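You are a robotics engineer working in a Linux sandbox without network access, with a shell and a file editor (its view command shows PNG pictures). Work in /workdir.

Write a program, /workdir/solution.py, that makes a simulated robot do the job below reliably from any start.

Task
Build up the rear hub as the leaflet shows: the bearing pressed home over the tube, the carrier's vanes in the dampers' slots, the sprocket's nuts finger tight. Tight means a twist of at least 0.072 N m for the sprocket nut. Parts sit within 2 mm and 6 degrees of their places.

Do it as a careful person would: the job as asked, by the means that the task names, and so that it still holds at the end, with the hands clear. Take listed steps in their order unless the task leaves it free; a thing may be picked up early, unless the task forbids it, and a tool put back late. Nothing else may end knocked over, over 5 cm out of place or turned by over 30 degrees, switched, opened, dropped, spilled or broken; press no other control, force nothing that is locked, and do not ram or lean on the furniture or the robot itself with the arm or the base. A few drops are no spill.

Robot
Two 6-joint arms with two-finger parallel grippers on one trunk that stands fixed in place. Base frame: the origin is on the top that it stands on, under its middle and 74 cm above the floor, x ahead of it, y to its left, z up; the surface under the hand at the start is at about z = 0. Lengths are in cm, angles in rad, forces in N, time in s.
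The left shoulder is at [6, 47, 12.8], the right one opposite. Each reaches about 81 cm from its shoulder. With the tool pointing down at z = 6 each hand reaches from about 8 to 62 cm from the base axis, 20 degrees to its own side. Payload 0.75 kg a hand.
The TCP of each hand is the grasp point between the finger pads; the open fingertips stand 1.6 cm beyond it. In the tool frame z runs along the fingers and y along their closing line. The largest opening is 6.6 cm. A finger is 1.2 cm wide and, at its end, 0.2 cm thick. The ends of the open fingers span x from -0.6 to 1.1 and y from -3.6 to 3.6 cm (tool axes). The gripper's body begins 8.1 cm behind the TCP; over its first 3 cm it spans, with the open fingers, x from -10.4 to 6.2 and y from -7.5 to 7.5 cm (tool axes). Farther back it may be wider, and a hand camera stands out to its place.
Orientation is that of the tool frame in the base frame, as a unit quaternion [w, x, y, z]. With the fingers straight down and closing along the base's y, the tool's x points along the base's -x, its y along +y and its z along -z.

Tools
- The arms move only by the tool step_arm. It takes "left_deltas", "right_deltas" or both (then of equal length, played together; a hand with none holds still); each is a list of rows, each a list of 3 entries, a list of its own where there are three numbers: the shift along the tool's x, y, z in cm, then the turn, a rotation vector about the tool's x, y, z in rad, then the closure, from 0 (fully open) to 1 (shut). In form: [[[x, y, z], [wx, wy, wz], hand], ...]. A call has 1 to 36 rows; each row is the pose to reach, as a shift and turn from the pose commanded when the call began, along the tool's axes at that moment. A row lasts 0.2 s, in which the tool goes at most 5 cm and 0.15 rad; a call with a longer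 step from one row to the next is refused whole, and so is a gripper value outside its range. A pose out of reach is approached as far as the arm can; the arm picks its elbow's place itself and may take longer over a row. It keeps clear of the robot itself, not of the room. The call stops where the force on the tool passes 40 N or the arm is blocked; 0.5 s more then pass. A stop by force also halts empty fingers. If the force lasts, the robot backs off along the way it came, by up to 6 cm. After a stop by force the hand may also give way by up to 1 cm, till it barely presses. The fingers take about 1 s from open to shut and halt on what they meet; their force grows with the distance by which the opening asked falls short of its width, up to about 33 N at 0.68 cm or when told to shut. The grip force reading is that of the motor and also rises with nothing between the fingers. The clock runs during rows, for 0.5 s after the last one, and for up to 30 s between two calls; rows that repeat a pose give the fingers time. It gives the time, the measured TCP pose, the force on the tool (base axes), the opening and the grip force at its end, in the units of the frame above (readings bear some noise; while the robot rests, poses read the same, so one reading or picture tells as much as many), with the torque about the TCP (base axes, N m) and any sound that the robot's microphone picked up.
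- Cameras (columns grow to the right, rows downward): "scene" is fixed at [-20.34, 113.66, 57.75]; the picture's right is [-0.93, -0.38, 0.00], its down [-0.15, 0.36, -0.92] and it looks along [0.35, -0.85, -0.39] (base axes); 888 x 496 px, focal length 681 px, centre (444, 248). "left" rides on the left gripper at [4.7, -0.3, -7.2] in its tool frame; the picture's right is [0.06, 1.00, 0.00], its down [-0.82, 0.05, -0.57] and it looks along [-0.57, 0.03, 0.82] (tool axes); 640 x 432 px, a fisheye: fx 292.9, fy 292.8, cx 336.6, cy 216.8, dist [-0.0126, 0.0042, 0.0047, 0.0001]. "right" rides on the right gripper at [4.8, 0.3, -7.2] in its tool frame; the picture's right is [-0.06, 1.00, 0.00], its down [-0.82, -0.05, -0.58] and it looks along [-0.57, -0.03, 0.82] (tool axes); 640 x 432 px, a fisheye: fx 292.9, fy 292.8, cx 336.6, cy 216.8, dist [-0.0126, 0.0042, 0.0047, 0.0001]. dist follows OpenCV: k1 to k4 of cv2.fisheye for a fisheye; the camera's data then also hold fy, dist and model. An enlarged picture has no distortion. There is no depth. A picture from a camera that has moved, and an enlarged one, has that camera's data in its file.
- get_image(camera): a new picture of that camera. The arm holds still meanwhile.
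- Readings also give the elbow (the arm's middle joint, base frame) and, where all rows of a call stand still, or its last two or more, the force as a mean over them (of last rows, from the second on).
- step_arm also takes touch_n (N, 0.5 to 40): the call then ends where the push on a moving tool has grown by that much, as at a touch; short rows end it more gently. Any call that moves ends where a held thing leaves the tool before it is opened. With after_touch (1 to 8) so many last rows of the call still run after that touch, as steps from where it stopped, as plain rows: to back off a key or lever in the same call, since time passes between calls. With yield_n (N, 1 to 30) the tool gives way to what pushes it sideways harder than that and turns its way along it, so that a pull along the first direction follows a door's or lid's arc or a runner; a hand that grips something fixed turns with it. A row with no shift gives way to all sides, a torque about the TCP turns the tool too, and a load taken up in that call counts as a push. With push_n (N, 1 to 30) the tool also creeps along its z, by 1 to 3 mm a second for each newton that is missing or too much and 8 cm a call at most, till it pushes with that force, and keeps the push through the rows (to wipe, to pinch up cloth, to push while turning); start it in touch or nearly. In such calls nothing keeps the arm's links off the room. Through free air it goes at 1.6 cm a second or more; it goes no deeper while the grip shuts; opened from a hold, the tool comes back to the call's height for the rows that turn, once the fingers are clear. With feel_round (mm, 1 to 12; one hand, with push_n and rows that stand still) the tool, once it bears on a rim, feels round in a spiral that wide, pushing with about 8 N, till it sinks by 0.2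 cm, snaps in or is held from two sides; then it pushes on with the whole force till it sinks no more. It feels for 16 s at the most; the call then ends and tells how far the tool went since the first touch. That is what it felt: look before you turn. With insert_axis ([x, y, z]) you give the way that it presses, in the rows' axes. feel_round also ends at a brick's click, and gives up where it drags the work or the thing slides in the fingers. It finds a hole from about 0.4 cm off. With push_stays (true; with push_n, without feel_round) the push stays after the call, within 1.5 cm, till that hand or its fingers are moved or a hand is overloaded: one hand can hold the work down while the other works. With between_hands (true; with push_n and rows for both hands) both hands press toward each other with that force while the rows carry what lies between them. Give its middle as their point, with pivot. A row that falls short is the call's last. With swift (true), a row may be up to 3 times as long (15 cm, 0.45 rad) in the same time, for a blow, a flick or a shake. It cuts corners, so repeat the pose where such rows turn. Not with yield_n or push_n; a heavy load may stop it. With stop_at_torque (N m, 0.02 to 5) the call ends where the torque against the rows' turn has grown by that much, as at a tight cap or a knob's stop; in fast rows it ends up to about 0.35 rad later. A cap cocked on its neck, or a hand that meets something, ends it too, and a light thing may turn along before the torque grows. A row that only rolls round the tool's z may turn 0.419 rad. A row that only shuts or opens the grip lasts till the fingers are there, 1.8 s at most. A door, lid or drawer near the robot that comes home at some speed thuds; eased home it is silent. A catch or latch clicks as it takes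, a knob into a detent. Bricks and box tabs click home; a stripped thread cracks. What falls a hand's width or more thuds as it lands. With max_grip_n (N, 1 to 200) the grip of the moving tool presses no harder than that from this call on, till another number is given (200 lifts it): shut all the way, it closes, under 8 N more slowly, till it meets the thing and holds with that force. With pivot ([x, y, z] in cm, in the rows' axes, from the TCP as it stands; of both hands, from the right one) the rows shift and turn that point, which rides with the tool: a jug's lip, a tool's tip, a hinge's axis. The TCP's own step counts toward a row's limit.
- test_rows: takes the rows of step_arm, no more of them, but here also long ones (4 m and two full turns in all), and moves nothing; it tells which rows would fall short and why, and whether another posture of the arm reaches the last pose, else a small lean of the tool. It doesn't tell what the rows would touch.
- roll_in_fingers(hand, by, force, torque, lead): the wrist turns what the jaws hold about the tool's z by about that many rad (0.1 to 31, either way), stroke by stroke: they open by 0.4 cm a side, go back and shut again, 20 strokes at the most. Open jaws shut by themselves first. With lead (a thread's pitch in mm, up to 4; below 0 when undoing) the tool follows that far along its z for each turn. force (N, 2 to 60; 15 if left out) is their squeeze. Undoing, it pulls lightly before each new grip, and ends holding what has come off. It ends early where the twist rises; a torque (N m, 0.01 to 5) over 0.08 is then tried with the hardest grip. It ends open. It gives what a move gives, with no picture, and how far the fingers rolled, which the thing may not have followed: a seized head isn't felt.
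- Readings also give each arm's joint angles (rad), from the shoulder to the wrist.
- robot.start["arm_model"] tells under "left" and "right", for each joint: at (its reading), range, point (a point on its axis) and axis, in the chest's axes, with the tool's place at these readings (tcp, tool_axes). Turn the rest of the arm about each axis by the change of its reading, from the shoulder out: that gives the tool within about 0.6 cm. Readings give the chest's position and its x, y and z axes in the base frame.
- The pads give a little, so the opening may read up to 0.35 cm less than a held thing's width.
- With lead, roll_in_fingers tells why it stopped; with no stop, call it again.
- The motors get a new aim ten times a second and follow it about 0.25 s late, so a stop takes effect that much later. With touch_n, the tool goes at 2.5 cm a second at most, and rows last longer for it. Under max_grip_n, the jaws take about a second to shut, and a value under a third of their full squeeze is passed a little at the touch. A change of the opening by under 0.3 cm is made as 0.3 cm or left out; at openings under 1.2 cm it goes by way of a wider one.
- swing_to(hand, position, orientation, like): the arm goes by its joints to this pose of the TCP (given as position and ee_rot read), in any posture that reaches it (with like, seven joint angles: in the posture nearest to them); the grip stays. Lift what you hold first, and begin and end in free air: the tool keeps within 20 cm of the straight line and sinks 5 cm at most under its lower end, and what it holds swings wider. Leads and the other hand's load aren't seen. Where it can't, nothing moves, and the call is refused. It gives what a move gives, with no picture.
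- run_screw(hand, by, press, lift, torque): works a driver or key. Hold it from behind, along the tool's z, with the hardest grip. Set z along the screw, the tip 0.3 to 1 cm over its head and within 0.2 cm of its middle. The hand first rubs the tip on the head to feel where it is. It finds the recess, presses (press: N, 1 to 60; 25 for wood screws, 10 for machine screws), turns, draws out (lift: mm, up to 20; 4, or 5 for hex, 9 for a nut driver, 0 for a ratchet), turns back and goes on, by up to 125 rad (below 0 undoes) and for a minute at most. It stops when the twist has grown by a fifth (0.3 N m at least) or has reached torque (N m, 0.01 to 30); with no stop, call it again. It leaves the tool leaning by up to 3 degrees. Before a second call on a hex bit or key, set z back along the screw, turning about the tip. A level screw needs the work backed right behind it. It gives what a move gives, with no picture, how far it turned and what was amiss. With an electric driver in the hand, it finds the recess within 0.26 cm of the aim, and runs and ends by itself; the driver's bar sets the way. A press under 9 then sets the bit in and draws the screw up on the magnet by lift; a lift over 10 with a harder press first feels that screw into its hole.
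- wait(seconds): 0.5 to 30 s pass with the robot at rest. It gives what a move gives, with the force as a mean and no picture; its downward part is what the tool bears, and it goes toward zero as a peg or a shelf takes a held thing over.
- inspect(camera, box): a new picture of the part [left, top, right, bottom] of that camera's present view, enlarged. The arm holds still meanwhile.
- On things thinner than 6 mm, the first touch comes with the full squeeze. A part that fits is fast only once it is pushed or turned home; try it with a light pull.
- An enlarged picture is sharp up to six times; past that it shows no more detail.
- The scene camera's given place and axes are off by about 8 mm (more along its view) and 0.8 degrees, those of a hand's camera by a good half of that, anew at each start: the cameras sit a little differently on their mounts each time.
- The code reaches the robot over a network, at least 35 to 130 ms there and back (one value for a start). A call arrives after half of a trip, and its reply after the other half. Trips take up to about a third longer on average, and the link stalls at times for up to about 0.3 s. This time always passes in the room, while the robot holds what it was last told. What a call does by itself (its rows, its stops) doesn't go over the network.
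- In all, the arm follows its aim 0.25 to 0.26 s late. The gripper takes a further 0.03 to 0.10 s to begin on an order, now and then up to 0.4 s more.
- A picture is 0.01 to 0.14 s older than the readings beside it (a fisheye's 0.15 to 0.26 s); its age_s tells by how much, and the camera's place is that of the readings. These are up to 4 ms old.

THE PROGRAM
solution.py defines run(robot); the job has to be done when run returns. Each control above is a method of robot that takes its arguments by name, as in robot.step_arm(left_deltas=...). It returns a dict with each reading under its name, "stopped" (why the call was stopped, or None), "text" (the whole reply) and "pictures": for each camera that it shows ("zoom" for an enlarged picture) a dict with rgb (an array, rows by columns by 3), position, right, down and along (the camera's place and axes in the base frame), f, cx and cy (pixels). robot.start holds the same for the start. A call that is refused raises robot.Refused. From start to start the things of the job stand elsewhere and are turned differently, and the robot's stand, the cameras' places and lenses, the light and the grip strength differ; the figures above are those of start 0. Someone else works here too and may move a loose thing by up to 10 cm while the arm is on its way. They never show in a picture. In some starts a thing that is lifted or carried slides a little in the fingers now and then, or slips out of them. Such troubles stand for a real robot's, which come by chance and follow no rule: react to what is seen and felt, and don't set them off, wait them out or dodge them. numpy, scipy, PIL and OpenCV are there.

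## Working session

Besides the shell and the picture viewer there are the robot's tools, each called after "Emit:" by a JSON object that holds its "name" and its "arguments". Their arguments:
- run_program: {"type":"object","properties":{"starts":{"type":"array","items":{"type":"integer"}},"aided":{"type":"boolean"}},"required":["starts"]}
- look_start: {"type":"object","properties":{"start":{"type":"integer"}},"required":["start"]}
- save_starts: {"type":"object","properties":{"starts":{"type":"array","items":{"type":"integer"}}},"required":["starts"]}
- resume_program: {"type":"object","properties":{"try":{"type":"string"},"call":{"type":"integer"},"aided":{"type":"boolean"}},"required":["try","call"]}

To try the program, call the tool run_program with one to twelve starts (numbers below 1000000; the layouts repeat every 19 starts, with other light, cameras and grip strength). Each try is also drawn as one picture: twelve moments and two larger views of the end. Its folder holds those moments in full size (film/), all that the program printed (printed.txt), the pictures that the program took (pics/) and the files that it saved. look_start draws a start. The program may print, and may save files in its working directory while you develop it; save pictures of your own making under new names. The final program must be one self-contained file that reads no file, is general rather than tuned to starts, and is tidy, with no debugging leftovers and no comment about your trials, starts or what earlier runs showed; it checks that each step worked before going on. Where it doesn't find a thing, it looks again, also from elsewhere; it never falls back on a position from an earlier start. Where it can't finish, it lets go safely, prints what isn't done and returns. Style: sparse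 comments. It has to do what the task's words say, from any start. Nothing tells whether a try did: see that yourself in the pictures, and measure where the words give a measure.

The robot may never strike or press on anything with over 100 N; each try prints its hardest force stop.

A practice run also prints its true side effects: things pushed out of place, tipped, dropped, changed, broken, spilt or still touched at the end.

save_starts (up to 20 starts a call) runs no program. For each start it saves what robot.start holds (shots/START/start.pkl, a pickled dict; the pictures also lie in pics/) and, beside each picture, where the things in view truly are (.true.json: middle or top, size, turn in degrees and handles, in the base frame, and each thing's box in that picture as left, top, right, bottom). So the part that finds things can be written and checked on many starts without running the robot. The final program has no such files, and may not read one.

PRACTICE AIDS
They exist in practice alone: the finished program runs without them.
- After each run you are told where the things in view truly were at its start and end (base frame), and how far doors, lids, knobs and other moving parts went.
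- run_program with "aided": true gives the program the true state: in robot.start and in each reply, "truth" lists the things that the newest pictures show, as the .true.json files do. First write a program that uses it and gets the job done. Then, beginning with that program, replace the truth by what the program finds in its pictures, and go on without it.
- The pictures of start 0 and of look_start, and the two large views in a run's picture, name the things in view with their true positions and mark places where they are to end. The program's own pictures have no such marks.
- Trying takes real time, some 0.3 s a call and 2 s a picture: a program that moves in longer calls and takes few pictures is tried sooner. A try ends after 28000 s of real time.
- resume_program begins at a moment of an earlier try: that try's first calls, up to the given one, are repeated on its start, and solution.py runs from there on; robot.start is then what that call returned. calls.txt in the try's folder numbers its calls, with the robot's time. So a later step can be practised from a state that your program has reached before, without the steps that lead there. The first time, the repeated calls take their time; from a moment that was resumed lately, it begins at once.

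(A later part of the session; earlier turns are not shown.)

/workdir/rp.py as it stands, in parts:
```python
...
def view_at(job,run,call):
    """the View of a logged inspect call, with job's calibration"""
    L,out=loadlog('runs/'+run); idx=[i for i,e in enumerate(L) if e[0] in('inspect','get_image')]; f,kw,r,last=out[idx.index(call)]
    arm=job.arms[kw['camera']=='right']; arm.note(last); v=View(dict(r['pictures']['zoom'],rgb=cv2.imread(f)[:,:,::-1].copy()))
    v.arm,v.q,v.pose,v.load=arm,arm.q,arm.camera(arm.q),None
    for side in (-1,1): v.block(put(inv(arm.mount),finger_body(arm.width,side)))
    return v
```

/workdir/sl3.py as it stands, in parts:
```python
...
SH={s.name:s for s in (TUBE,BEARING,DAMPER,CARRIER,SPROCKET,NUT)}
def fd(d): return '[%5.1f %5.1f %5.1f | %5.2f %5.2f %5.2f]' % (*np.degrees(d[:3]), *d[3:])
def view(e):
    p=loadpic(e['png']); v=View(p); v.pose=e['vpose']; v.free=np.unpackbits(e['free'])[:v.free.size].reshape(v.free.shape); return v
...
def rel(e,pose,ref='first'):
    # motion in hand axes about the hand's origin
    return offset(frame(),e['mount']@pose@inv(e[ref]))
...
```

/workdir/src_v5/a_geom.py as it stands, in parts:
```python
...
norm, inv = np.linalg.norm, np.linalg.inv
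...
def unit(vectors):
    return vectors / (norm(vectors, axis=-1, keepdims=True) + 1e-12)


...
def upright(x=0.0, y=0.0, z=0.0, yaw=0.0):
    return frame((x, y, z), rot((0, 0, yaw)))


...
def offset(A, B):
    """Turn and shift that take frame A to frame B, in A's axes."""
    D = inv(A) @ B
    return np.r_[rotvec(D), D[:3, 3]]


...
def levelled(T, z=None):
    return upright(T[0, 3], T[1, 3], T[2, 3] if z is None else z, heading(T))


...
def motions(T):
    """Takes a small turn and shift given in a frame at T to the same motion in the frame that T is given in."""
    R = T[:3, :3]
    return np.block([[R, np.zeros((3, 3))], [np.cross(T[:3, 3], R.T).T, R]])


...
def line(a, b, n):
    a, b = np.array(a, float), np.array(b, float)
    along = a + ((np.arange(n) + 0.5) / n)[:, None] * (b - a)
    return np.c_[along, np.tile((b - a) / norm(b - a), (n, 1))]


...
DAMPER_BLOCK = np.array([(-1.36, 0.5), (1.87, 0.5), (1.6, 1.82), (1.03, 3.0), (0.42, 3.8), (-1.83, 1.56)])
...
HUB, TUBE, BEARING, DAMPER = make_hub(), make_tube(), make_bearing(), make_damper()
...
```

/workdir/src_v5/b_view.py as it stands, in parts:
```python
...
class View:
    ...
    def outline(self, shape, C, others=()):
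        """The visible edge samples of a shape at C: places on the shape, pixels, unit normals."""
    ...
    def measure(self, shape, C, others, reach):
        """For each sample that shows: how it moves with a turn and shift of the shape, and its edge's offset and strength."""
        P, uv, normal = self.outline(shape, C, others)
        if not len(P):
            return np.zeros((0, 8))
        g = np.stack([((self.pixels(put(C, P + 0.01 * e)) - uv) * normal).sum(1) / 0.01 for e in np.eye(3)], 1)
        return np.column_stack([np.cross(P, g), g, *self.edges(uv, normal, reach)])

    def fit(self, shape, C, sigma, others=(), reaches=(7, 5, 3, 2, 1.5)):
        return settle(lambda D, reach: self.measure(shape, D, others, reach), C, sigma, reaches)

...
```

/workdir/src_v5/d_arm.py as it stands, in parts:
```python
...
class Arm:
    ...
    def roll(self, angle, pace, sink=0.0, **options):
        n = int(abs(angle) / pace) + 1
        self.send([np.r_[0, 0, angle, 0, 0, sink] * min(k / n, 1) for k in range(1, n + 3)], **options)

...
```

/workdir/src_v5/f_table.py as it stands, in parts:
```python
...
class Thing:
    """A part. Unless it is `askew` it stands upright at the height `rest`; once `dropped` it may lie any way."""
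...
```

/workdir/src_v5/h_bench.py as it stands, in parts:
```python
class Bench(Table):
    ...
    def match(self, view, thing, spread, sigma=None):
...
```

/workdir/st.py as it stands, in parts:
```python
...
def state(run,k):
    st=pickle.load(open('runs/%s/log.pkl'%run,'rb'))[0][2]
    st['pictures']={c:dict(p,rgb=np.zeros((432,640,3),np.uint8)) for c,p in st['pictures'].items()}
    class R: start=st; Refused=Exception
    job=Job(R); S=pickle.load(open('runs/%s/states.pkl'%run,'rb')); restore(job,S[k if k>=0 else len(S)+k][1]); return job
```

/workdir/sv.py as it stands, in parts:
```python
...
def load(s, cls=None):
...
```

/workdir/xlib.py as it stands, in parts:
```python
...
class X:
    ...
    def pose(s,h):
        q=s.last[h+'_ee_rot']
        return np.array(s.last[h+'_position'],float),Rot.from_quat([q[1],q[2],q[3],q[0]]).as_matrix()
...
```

View /workdir/tmp/o.png

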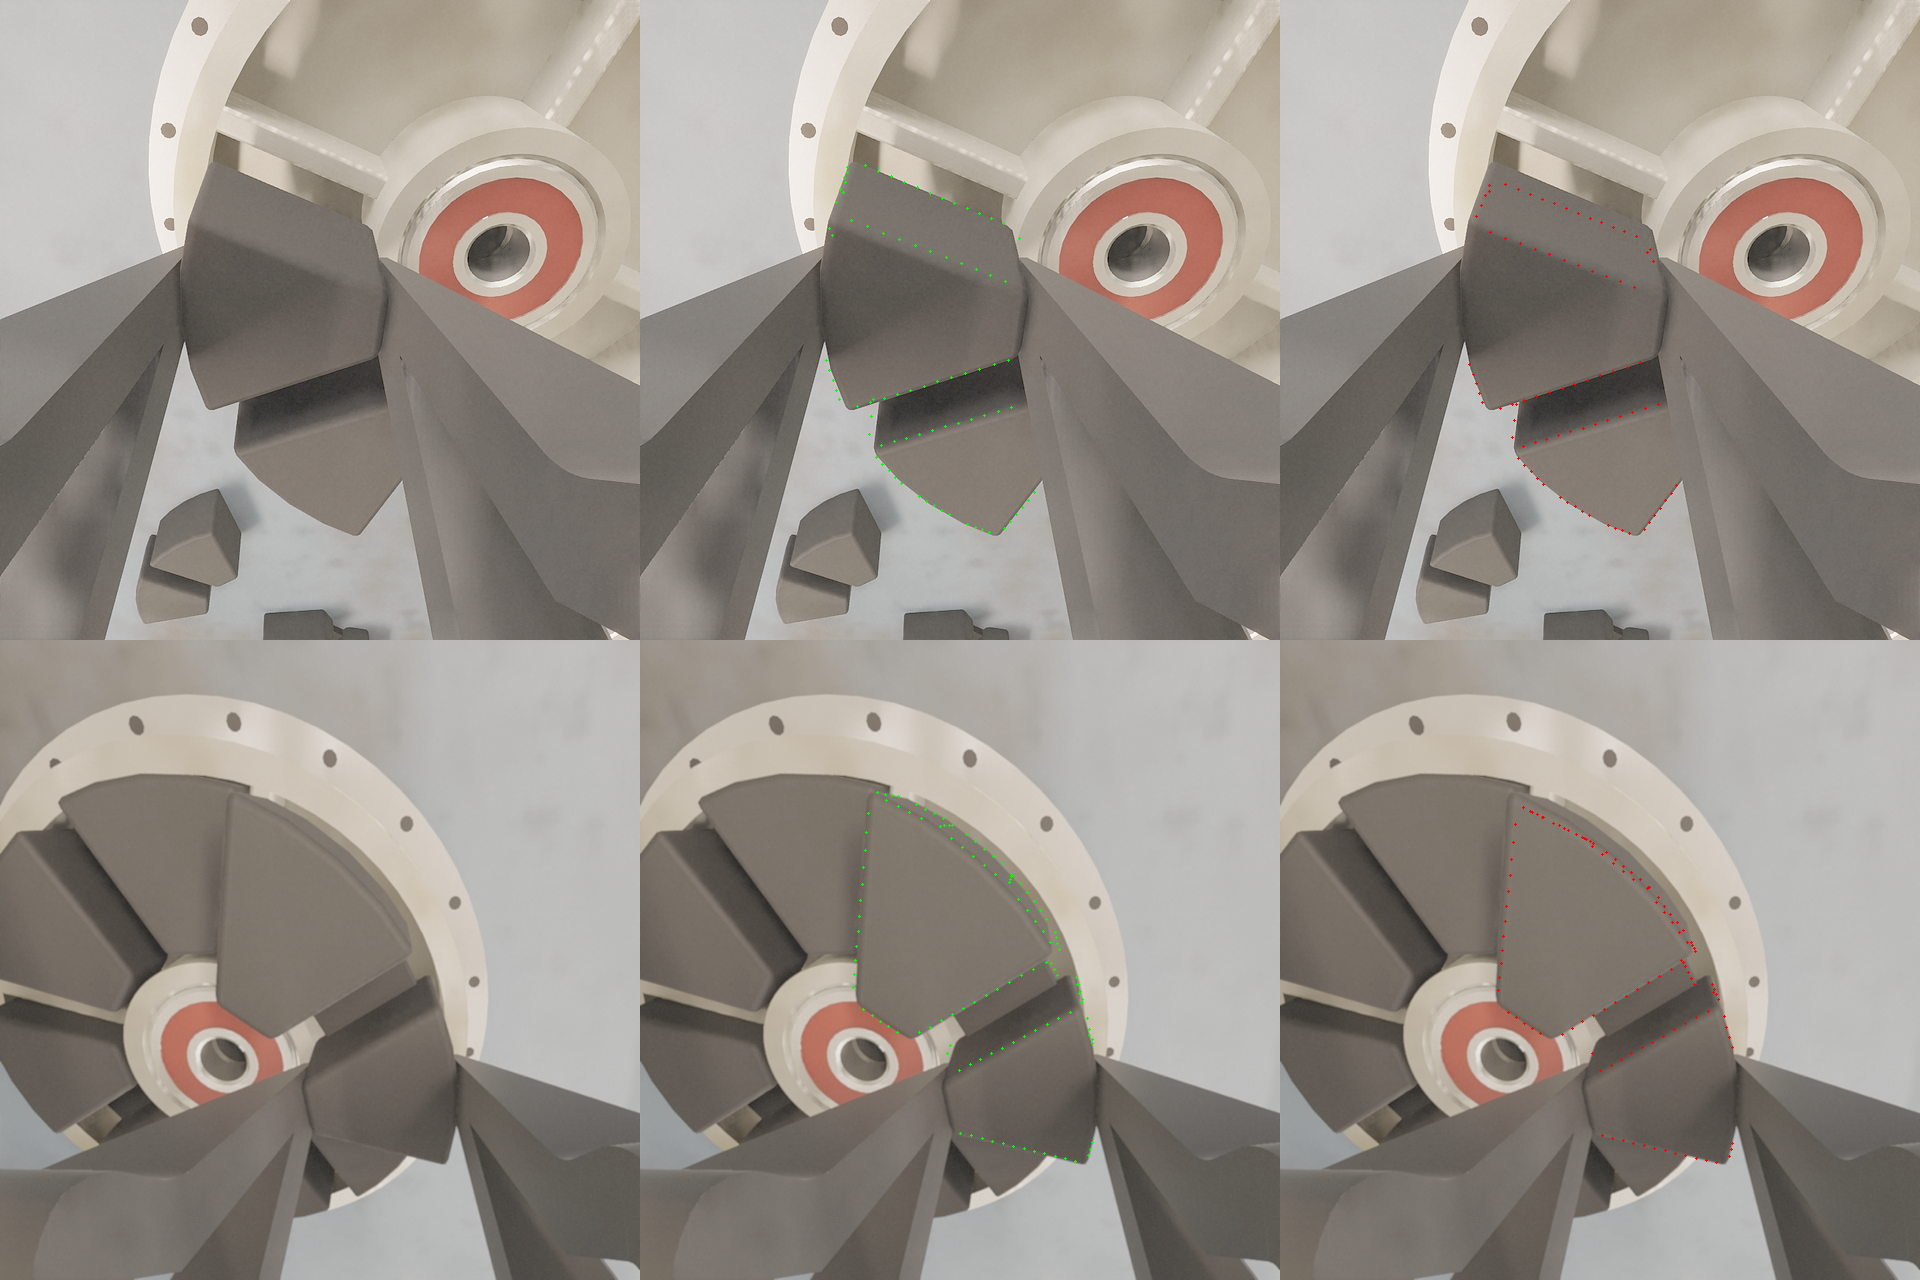

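```bash
cd /workdir && cat > sl5.py <<'EOF'
# refine the damper's shape on in-hand pictures
import os; os.environ['NORGB']='1'
from sl3 import *
import sl3
def build(p):
    B=p[:12].reshape(6,2); zt,zb=p[12:14]; grow=p[14]
    edges=[]; sides=list(zip(B,np.roll(B,-1,0)))
    for flip in ((1,1),(1,-1)):
        for k,(a,b) in enumerate(sides):
            trim=0.15*(b-a)/norm(b-a); n=int(norm(DAMPER_BLOCK[k]-DAMPER_BLOCK[(k+1)%6])*3.5)+1
            edges+=[line((*(a+trim)*flip,z),(*(b-trim)*flip,z),n) for z in ((zt,) if k==0 else (zb,zt))]
            c=B.mean(0); aa=a+grow*unit(a-c)
            edges.append(line((*aa*flip,0.2),(*aa*flip,2.2),4))
    edges+=[line((x,-0.45,zb),(x,0.45,zb),6) for x in p[15:17]]
    return np.vstack(edges)
p0=np.r_[DAMPER_BLOCK.ravel(),2.33,0.06,0,-1.05,1.5]
E0=build(p0); assert abs(E0-DAMPER.edges).max()<1e-9
dE=np.array([(build(p0+1e-4*e)-E0)[:,:3]/1e-4 for e in np.eye(len(p0))])
cases=[]
for i,e in enumerate(D):
    if e['shape']=='damper' and np.allclose(e['prior'],e['first']) and i not in (65,152,177,301,331,272):
        cases.append((e,view(e)))
print(len(cases))
p=p0.copy()
for it in range(7):
    DAMPER.edges=build(p); A=np.diag([1/0.15**2]*len(p)); b=A@(p0-p); sc=[]; rel_=[]
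    for e,v in cases:
        C=inv(e['mount'])@e['prior']; sg=motions(inv(e['prior']))@np.diag((0.012,0.015,0.02,0.08,0.05,0.08))
        m=v.fit(DAMPER,C,sg,reaches=(8,6,5,4,3)); sc.append(v.fit(DAMPER,m.pose,sg*.3,reaches=(2,1.5)).score); rel_.append(rel(e,m.pose))
        P,uv,nrm=v.outline(DAMPER,m.pose); rows=v.measure(DAMPER,m.pose,(),4)
        idx=[int(norm(DAMPER.edges[:,:3]-x,axis=1).argmin()) for x in P]
        Jp=np.einsum('kni,ni->nk',dE[:,idx],rows[:,3:6]); J=rows[:,:6]; s=rows[:,6]; w=rows[:,7]/(1+(s/1.8)**2)*.5
        pr=inv(sg@sg.T); H=J.T@(J*w[:,None])+pr; K=J.T@(Jp*w[:,None]); g=J.T@(w*s)+pr@offset(m.pose,C)
        A+=Jp.T@(Jp*w[:,None])-K.T@np.linalg.solve(H,K); b+=Jp.T@(w*s)-K.T@np.linalg.solve(H,g)
    print(it,np.mean(sc),fd(np.mean(rel_,0)),fd(np.std(rel_,0)),p)
    p=p+1.3*np.linalg.solve(A,b)
print(np.sqrt(np.diag(inv(A))))
EOF
time python3 sl5.py
```

```text
54
0 0.5275637533660904 [ -0.2  -0.0  -0.2 |  0.06 -0.00 -0.03] [  1.1   0.7   1.4 |  0.04  0.05  0.07] [-1.36  0.5   1.87  0.5   1.6   1.82  1.03  3.    0.42  3.8  -1.83  1.56  2.33  0.06  0.   -1.05  1.5 ]
1 0.6168054774573574 [  0.3  -0.4  -0.0 | -0.00  0.01 -0.01] [  0.9   1.0   1.1 |  0.04  0.03  0.06] [-1.351  0.49   1.769  0.495  1.536  1.774  0.973  2.981  0.393  3.732 -1.814  1.514  2.442  0.069 -0.007 -0.962  1.397]
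2 0.6284367052970405 [  0.1  -0.5  -0.0 |  0.00  0.00  0.01] [  1.2   0.9   1.1 |  0.04  0.02  0.06] [-1.311  0.491  1.776  0.495  1.559  1.777  0.99   3.002  0.418  3.736 -1.769  1.52   2.428 -0.028 -0.013 -1.076  1.531]
3 0.6408917297679266 [ -0.1  -0.6  -0.0 |  0.00  0.00  0.00] [  1.2   0.9   1.1 |  0.04  0.02  0.07] [-1.297  0.49   1.768  0.495  1.564  1.768  0.978  3.024  0.418  3.736 -1.763  1.517  2.443 -0.043 -0.014 -0.986  1.483]
4 0.6426961478742086 [  0.1  -0.4  -0.0 | -0.00  0.00  0.01] [  1.0   0.8   1.0 |  0.04  0.02  0.06] [-1.289  0.486  1.764  0.495  1.566  1.762  0.971  3.036  0.418  3.732 -1.759  1.515  2.45  -0.039 -0.015 -1.069  1.431]
5 0.6301560159734116 [ -0.0  -0.4  -0.0 | -0.00 -0.00  0.00] [  1.1   0.7   1.1 |  0.04  0.02  0.06] [-1.276  0.486  1.769  0.499  1.569  1.785  0.968  3.059  0.425  3.735 -1.751  1.517  2.449 -0.04  -0.017 -0.9    1.467]
6 0.6376751606419659 [  0.1  -0.4  -0.0 | -0.00  0.00  0.00] [  1.0   0.8   1.0 |  0.04  0.02  0.07] [-1.268  0.483  1.761  0.501  1.567  1.777  0.959  3.066  0.42   3.728 -1.747  1.515  2.459 -0.058 -0.015 -1.095  1.416]
[0.01  0.002 0.008 0.002 0.008 0.009 0.01  0.011 0.008 0.009 0.01  0.006 0.021 0.029 0.002 0.024 0.15 ]
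real	0m5.707s
user	0m5.428s
sys	0m0.238s
```

```bash
cd /workdir && cat rp.py && python3 - <<'EOF'
import json,glob
f=sorted(glob.glob('shots/*/pics/*scene.true.json'))[0]
t=json.load(open(f)); t=t['things'] if isinstance(t,dict) else t
for x in t:
    if 'damper' in x['name']: print(x)
EOF
grep -n "damper" runs/035_start238/trace.txt | head -40 | cut -c1-170
```

```text
from dev import *
class Replay:
    Refused=type('Refused',(Exception,),{})
    def __init__(s,run):
        d='runs/'+run; s.L,out=loadlog(d); s.files=[o[0] for o in out]; s.k=0; s.n=0
        s.start=dict(s.L[0][2]); s.start['pictures']={c:dict(p,rgb=cv2.imread('%s/pics/000_%s.png'%(d,c))[:,:,::-1].copy() if os.path.exists('%s/pics/000_%s.png'%(d,c)) else np.zeros((432,640,3),np.uint8)) for c,p in s.start['pictures'].items()}
    def __getattr__(s,name):
        def call(**kw):
            s.n+=1; n,_,r=s.L[s.n]
            if n!=name: raise StopIteration('diverged at %d'%s.n)
            r=dict(r)
            if n in('inspect','get_image'):
                r['pictures']={c:dict(p,rgb=cv2.imread(s.files[s.k])[:,:,::-1].copy()) for c,p in r['pictures'].items()}; s.k+=1
            return r
        return call
def view_at(job,run,call):
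    """the View of a logged inspect call, with job's calibration"""
    L,out=loadlog('runs/'+run); idx=[i for i,e in enumerate(L) if e[0] in('inspect','get_image')]; f,kw,r,last=out[idx.index(call)]
    arm=job.arms[kw['camera']=='right']; arm.note(last); v=View(dict(r['pictures']['zoom'],rgb=cv2.imread(f)[:,:,::-1].copy()))
    v.arm,v.q,v.pose,v.load=arm,arm.q,arm.camera(arm.q),None
    for side in (-1,1): v.block(put(inv(arm.mount),finger_body(arm.width,side)))
    return v
{'name': 'rubber damper', 'centre': [33.8, 3.6, 1.2], 'size': [3.7, 7.6, 2.4], 'yaw': 88.0, 'tilt': 0, 'foot_top_z': [0.0, 2.4], 'box': [378, 257, 411, 276]}
{'name': 'rubber damper', 'centre': [43.2, -25.4, 1.2], 'size': [3.7, 7.6, 2.4], 'yaw': -170.0, 'tilt': 0, 'foot_top_z': [0.0, 2.4], 'box': [404, 204, 420, 223]}
{'name': 'rubber damper', 'centre': [20.3, -9.3, 1.2], 'size': [3.7, 7.6, 2.4], 'yaw': -175.0, 'tilt': 0, 'foot_top_z': [0.0, 2.4], 'box': [470, 242, 489, 265]}
{'name': 'rubber damper', 'centre': [19.3, -19.1, 1.2], 'size': [3.7, 7.6, 2.4], 'yaw': 21.0, 'tilt': 0, 'foot_top_z': [0.0, 2.4], 'box': [490, 227, 507, 249]}
13:  72    lane (array([14.113, 13.176]), array([21.,  0.])) ['nut', 'damper']
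22:  91    lane (array([14.113, 13.176]), array([21.,  0.])) ['damper']
23:  91  GRASP damper right (21.12 -5.18 0.00 | 151.7 tilt 0.0) span 44 cost 0.0 q5 -0.3 w 2.98/4.8 tilt 0
24:  94    match r damper 0.66 n133 [0.25 0.36 -0.16 deg | 0.17 -0.29 -0.23] true d(-0.4 -0.2) z[0.0, 2.4] yaw 0 tilt 0
27: 104  SET DOWN damper
68: 201 STEP 4 insert ['damper', 1] t 326
69: 201  GRASP damper left (9.30 -8.36 0.00 | -148.6 tilt 0.0) span 55 cost 0.0 q5 -0.1 w 2.98/4.8 tilt 0
70: 204    match l damper 0.67 n128 [-0.08 -0.13 0.23 deg | -0.08 -0.01 -0.17] true d(-0.5 0.1) z[0.0, 2.4] yaw 0 tilt 0
80: 236    match l damper 0.25 n116 [-0.16 -0.04 -8.76 deg | 0.18 -0.49 0.20] true d(-0.2 -0.3) z[4.3, 8.8] yaw 6 tilt 16
81: 236 !! HITCH the damper is not in its seat
82: 236  LOOK FOR damper
84: 242    identify damper 3 [17.8 -1.5  4. ] 12.0 -> 0.39 ('(17.76 -1.15 5.42 | -157.6 tilt 16.6)', 'true d(-0.3 -0.0) z[4.3, 8.8] yaw 1 tilt 16')
85: 248    identify damper 3 [17.6 -1.5  6.6] 1.2 -> 0.33 ('(17.70 -1.14 5.35 | -157.5 tilt 16.3)', 'true d(-0.3 -0.0) z[4.3, 8.8] yaw 1 tilt 16')
86: 248    FIND damper askew  (17.70 -1.14 5.35 | -157.5 tilt 16.3)
87: 248  GRASP damper right (17.70 -1.14 5.35 | -157.5 tilt 16.3) span 47 cost 4.3 q5 1.0 w 3.05/3.8 tilt 16
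88: 252    match r damper 0.56 n137 [0.20 5.50 1.37 deg | -0.20 -0.17 0.04] true d(-0.3 -0.2) z[4.3, 8.8] yaw 0 tilt 16
91: 261  SET DOWN damper
96: 272  GRASP damper right (13.99 -17.92 0.00 | 155.4 tilt 0.0) span 30 cost 0.0 q5 -0.3 w 2.98/4.8 tilt 0
97: 274    match r damper 0.70 n129 [0.36 0.37 -0.70 deg | -0.03 0.05 -0.29] true d(-0.3 -0.2) z[0.0, 2.4] yaw 0 tilt 0
105: 300    match r damper 0.63 n114 [0.20 0.13 0.18 deg | 0.10 -0.01 -0.23] true d(-0.4 -0.2) z[4.6, 7.0] yaw -0 tilt 0
106: 300 STEP 5 insert ['damper', 2] t 0
107: 300  GRASP damper right (28.03 -35.86 0.00 | -137.0 tilt 0.0) span 25 cost 0.0 q5 0.8 w 2.98/4.8 tilt 0
108: 302    match r damper 0.73 n132 [-0.07 0.02 -0.01 deg | 0.25 -0.04 -0.14] true d(-0.2 -0.1) z[0.0, 2.4] yaw -0 tilt 0
117: 330    match r damper 0.56 n132 [-0.47 -0.35 -1.39 deg | 0.08 -0.09 -0.05] true d(-0.3 -0.1) z[4.6, 7.0] yaw -0 tilt 0
118: 330 STEP 6 insert ['damper', 3] t 0
119: 330  GRASP damper right (51.05 -38.05 0.00 | -6.9 tilt 0.0) span 46 cost 0.0 q5 -0.8 w 2.98/4.8 tilt 0
120: 332    match r damper 0.74 n129 [-0.24 0.36 0.16 deg | -0.25 0.09 -0.14] true d(-0.3 -0.2) z[0.0, 2.4] yaw -0 tilt 0
128: 358    match r damper 0.58 n114 [-0.04 0.14 1.66 deg | 0.11 0.12 -0.24] true d(-0.3 -0.2) z[4.6, 7.0] yaw 0 tilt 0
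129: 358 STEP 7 insert ['damper', 4] t 0
130: 358  GRASP damper right (21.01 -25.74 0.00 | -124.6 tilt 0.0) span 26 cost 0.0 q5 -1.1 w 2.98/4.8 tilt 0
131: 360    match r damper 0.61 n139 [0.53 -0.28 0.35 deg | -0.06 -0.25 -0.22] true d(-0.2 -0.2) z[0.0, 2.4] yaw 0 tilt 0
141: 395    match r damper 0.35 n122 [-0.08 0.47 -6.10 deg | 0.04 -0.23 0.12] true d(-0.1 -0.3) z[4.4, 8.7] yaw 4 tilt 14
142: 395 !! HITCH the damper is not in its seat
143: 395  LOOK FOR damper
145: 401    identify damper 3 [17.8 -1.4  4. ] 12.0 -> 0.35 ('(17.82 -1.70 5.33 | -155.9 tilt 13.7)', 'true d(-0.3 -0.1) z[4.4, 8.7] yaw -0 tilt 14')
146: 407    identify damper 3 [17.8 -1.4  6.5] 1.2 -> 0.24 ('(17.85 -1.75 5.28 | -155.2 tilt 15.1)', 'true d(-0.3 -0.1) z[4.4, 8.7] yaw -1 tilt 14')
147: 407    FIND damper askew  (17.85 -1.75 5.28 | -155.2 tilt 15.1)
148: 407  GRASP damper right (17.85 -1.75 5.28 | -155.2 tilt 15.1) span 47 cost 4.3 q5 0.9 w 3.05/3.8 tilt 15
149: 409    match r damper 0.55 n146 [-3.65 -2.09 -0.76 deg | -0.03 -0.14 -0.02] true d(-0.4 -0.1) z[4.4, 8.7] yaw 0 tilt 14
152: 420  SET DOWN damper
```

```bash
cd /workdir && cat st.py && cat > sl6.py <<'EOF'
import os,re; os.environ['NORGB']='1'
from st import *
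from rp import view_at
def fd(d): return '[%5.1f %5.1f %5.1f | %5.2f %5.2f %5.2f]' % (*np.degrees(d[:3]), *d[3:])
src=open('sl5.py').read(); exec(src[src.index('def build'):src.index('cases=[]')])
cases=[]
for d in sorted(glob.glob('runs/035_*')):
    run=d[5:]; job=state(run,2); job=job[0] if isinstance(job,tuple) else job
    L=open(d+'/trace.txt').read().split('\n')
    for a,b in zip(L,L[1:]):
        m=re.match(r'.*GRASP damper \w+ \((\S+) (\S+) 0.00 \| (\S+) tilt 0.0',a)
        if m and 'match' in b and float(b.split()[4])>0.55:
            v=view_at(job,run,int(b.split()[0])); t=Thing(DAMPER,0.0,upright(float(m[1]),float(m[2]),0,np.radians(float(m[3]))))
            job.things=[job.hub]; mm=job.match(v,t,1.5); cases.append((mm.pose,v))
print(len(cases))
p=p0.copy()
for it in range(7):
    DAMPER.edges=build(p); A=np.diag([1/0.15**2]*len(p)); b=A@(p0-p); sc=[]; rel_=[]
    for C,v in cases:
        sg=np.diag((0.006,0.006,0.2,1,1,0.08)); C=inv(v.pose)@levelled(v.pose@C,0)
        m=v.fit(DAMPER,C,sg,reaches=(12,8,6,5,4,3)); sc.append(v.fit(DAMPER,m.pose,sg*.3,reaches=(2,1.5)).score); rel_.append(offset(C,m.pose))
        P,uv,nrm=v.outline(DAMPER,m.pose); rows=v.measure(DAMPER,m.pose,(),3)
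        idx=[int(norm(DAMPER.edges[:,:3]-x,axis=1).argmin()) for x in P]
        Jp=np.einsum('kni,ni->nk',dE[:,idx],rows[:,3:6]); J=rows[:,:6]; s=rows[:,6]; w=rows[:,7]/(1+(s/1.5)**2)*.5
        pr=inv(sg@sg.T); H=J.T@(J*w[:,None])+pr; K=J.T@(Jp*w[:,None]); g=J.T@(w*s)+pr@offset(m.pose,C)
        A+=Jp.T@(Jp*w[:,None])-K.T@np.linalg.solve(H,K); b+=Jp.T@(w*s)-K.T@np.linalg.solve(H,g)
    print(it,np.mean(sc),fd(np.mean(rel_,0)),fd(np.std(rel_,0)),p)
    p=p+1.3*np.linalg.solve(A,b)
print(np.sqrt(np.diag(inv(A))))
EOF
time python3 sl6.py
```

```text
from dev import *
SH={s.name:s for s in (HUB,TUBE,BEARING,DAMPER,CARRIER,SPROCKET,NUT,STAND)}
def restore(job,blob):
    S=pickle.loads(blob); job.leaflet=S['leaflet']
    for a,d in zip(job.arms,S['arms']): a.__dict__.update(d)
    job.things=[]
    for d in S['things']:
        t=Thing(SH[d['shape']]); t.__dict__.update({k:v for k,v in d.items() if k!='shape'}); job.things.append(t)
    job.hub,job.carrier,job.sprocket=job.things[:3]
def state(run,k):
    st=pickle.load(open('runs/%s/log.pkl'%run,'rb'))[0][2]
    st['pictures']={c:dict(p,rgb=np.zeros((432,640,3),np.uint8)) for c,p in st['pictures'].items()}
    class R: start=st; Refused=Exception
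    job=Job(R); S=pickle.load(open('runs/%s/states.pkl'%run,'rb')); restore(job,S[k if k>=0 else len(S)+k][1]); return job
55
0 0.6786391792902061 [  0.1   0.3  -0.0 | -0.00  0.00 -0.18] [  0.4   0.4   0.2 |  0.01  0.02  0.08] [-1.36  0.5   1.87  0.5   1.6   1.82  1.03  3.    0.42  3.8  -1.83  1.56  2.33  0.06  0.   -1.05  1.5 ]
1 0.7662739610563457 [  0.1   0.2  -0.0 | -0.01 -0.00  0.05] [  0.4   0.4   0.2 |  0.03  0.05  0.08] [-1.339  0.498  1.837  0.496  1.599  1.799  1.006  3.03   0.429  3.766 -1.788  1.545  2.242  0.014 -0.022 -1.032  1.455]
2 0.769888815682422 [  0.1   0.1  -0.0 | -0.01 -0.00 -0.01] [  0.4   0.3   0.2 |  0.02  0.04  0.08] [-1.339  0.499  1.837  0.5    1.608  1.797  0.977  3.088  0.43   3.778 -1.797  1.548  2.266  0.024 -0.027 -1.014  1.464]
3 0.7737799443133427 [  0.1   0.1  -0.0 | -0.01 -0.00  0.01] [  0.5   0.3   0.2 |  0.02  0.04  0.08] [-1.337  0.497  1.833  0.5    1.607  1.795  0.953  3.121  0.426  3.774 -1.799  1.545  2.259  0.018 -0.027 -0.978  1.464]
4 0.7601541615894051 [  0.1   0.1  -0.0 | -0.02 -0.00  0.00] [  0.5   0.3   0.2 |  0.02  0.04  0.08] [-1.322  0.497  1.846  0.5    1.621  1.795  0.95   3.149  0.438  3.773 -1.785  1.545  2.265  0.022 -0.026 -1.072  1.477]
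5 0.7652814829660837 [  0.1   0.1  -0.0 | -0.02 -0.00  0.00] [  0.4   0.3   0.2 |  0.02  0.04  0.08] [-1.323  0.496  1.843  0.501  1.621  1.795  0.944  3.16   0.437  3.773 -1.786  1.545  2.263  0.018 -0.025 -1.053  1.475]
6 0.7617769175402613 [  0.1   0.1  -0.0 | -0.02 -0.00  0.00] [  0.4   0.3   0.2 |  0.02  0.04  0.08] [-1.32   0.496  1.844  0.501  1.624  1.793  0.942  3.167  0.438  3.772 -1.783  1.545  2.264  0.021 -0.025 -1.069  1.478]
[0.05  0.004 0.05  0.004 0.05  0.012 0.05  0.021 0.049 0.024 0.051 0.01  0.085 0.1   0.001 0.051 0.05 ]
real	0m12.504s
user	0m11.949s
sys	0m0.413s
```

```bash
cd /workdir && cat > sl7.py <<'EOF'
import os,copy; os.environ['NORGB']='1'
from sl3 import *
src=open('sl5.py').read(); exec(src[src.index('def build'):src.index('cases=[]')])
pu=np.array([-1.34,0.5,1.835,0.5,1.61,1.8,0.98,3.09,0.43,3.775,-1.8,1.545,2.3,0.04,-0.027,-1.03,1.47])
cases=[(e,view(e)) for i,e in enumerate(D) if e['shape']=='damper' and np.allclose(e['prior'],e['first']) and i not in (65,152,177,301,331,272)]
def ev(p,s):
    sc=[];rl=[]; E=build(p)
    for e,v in cases:
        a=inv(e['prior'])[:3,1]; S=np.eye(3)*s[1]+(s[0]-s[1])*np.outer(a,a); S[2]*=s[2]/s[1]
        DAMPER.edges=np.c_[(E[:,:3]-DAMPER.middle)@S.T+DAMPER.middle,E[:,3:]]
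        C=inv(e['mount'])@e['prior']; sg=motions(inv(e['prior']))@np.diag((0.012,0.015,0.02,0.08,0.05,0.08))
        m=v.fit(DAMPER,C,sg,reaches=(8,6,5,4,3,2,1.5)); sc.append(m.score); rl.append(rel(e,m.pose))
    print(s,'%.3f'%np.mean(sc),fd(np.mean(rl,0)),fd(np.std(rl,0)),flush=True)
ev(p0,(1,1,1))
for s in ((1,1,1),(.98,1,1),(.96,1,1),(.94,1,1),(.96,1.01,1.01),(.96,1.02,1.02),(.96,1,1.04),(.96,1,1.08),(.98,1,1.04),(.97,.99,1.04),(.97,1,1.06),(1,1,1.06)): ev(pu,s)
EOF
time python3 sl7.py
```

```text
(1, 1, 1) 0.525 [ -0.2  -0.1  -0.2 |  0.05 -0.00 -0.03] [  0.8   0.7   1.4 |  0.04  0.04  0.07]
(1, 1, 1) 0.578 [ -0.1   0.1  -0.2 |  0.02 -0.00  0.06] [  0.7   0.7   1.3 |  0.04  0.05  0.06]
(0.98, 1, 1) 0.654 [ -0.0   0.2  -0.0 |  0.00 -0.00  0.10] [  0.5   0.5   0.9 |  0.04  0.02  0.06]
(0.96, 1, 1) 0.734 [ -0.1   0.3   0.1 | -0.02  0.00  0.15] [  0.5   0.5   0.7 |  0.03  0.02  0.06]
(0.94, 1, 1) 0.664 [ -0.1   0.4   0.1 | -0.04  0.00  0.19] [  0.6   0.6   0.7 |  0.03  0.04  0.06]
(0.96, 1.01, 1.01) 0.716 [ -0.1   0.4   0.1 |  0.01 -0.00  0.09] [  0.5   0.6   0.6 |  0.04  0.03  0.06]
(0.96, 1.02, 1.02) 0.667 [ -0.1   0.4   0.1 |  0.04 -0.00  0.03] [  0.6   0.6   0.7 |  0.05  0.03  0.06]
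(0.96, 1, 1.04) 0.720 [ -0.1   0.2   0.1 | -0.01 -0.00  0.09] [  0.6   0.6   0.7 |  0.04  0.03  0.05]
(0.96, 1, 1.08) 0.703 [ -0.1  -0.0   0.1 |  0.01 -0.00  0.03] [  0.6   0.7   0.7 |  0.04  0.03  0.05]
(0.98, 1, 1.04) 0.663 [ -0.0   0.1  -0.0 |  0.02 -0.00  0.04] [  0.6   0.6   0.9 |  0.04  0.02  0.06]
(0.97, 0.99, 1.04) 0.668 [ -0.0  -0.0  -0.0 | -0.02 -0.00  0.11] [  0.6   0.6   0.9 |  0.04  0.02  0.05]
(0.97, 1, 1.06) 0.702 [ -0.1   0.0   0.0 |  0.01 -0.00  0.04] [  0.7   0.6   0.7 |  0.04  0.02  0.06]
(1, 1, 1.06) 0.593 [ -0.1  -0.2  -0.1 |  0.04 -0.00 -0.02] [  0.8   0.7   1.3 |  0.04  0.04  0.06]
real	0m7.522s
user	0m7.234s
sys	0m0.211s
```

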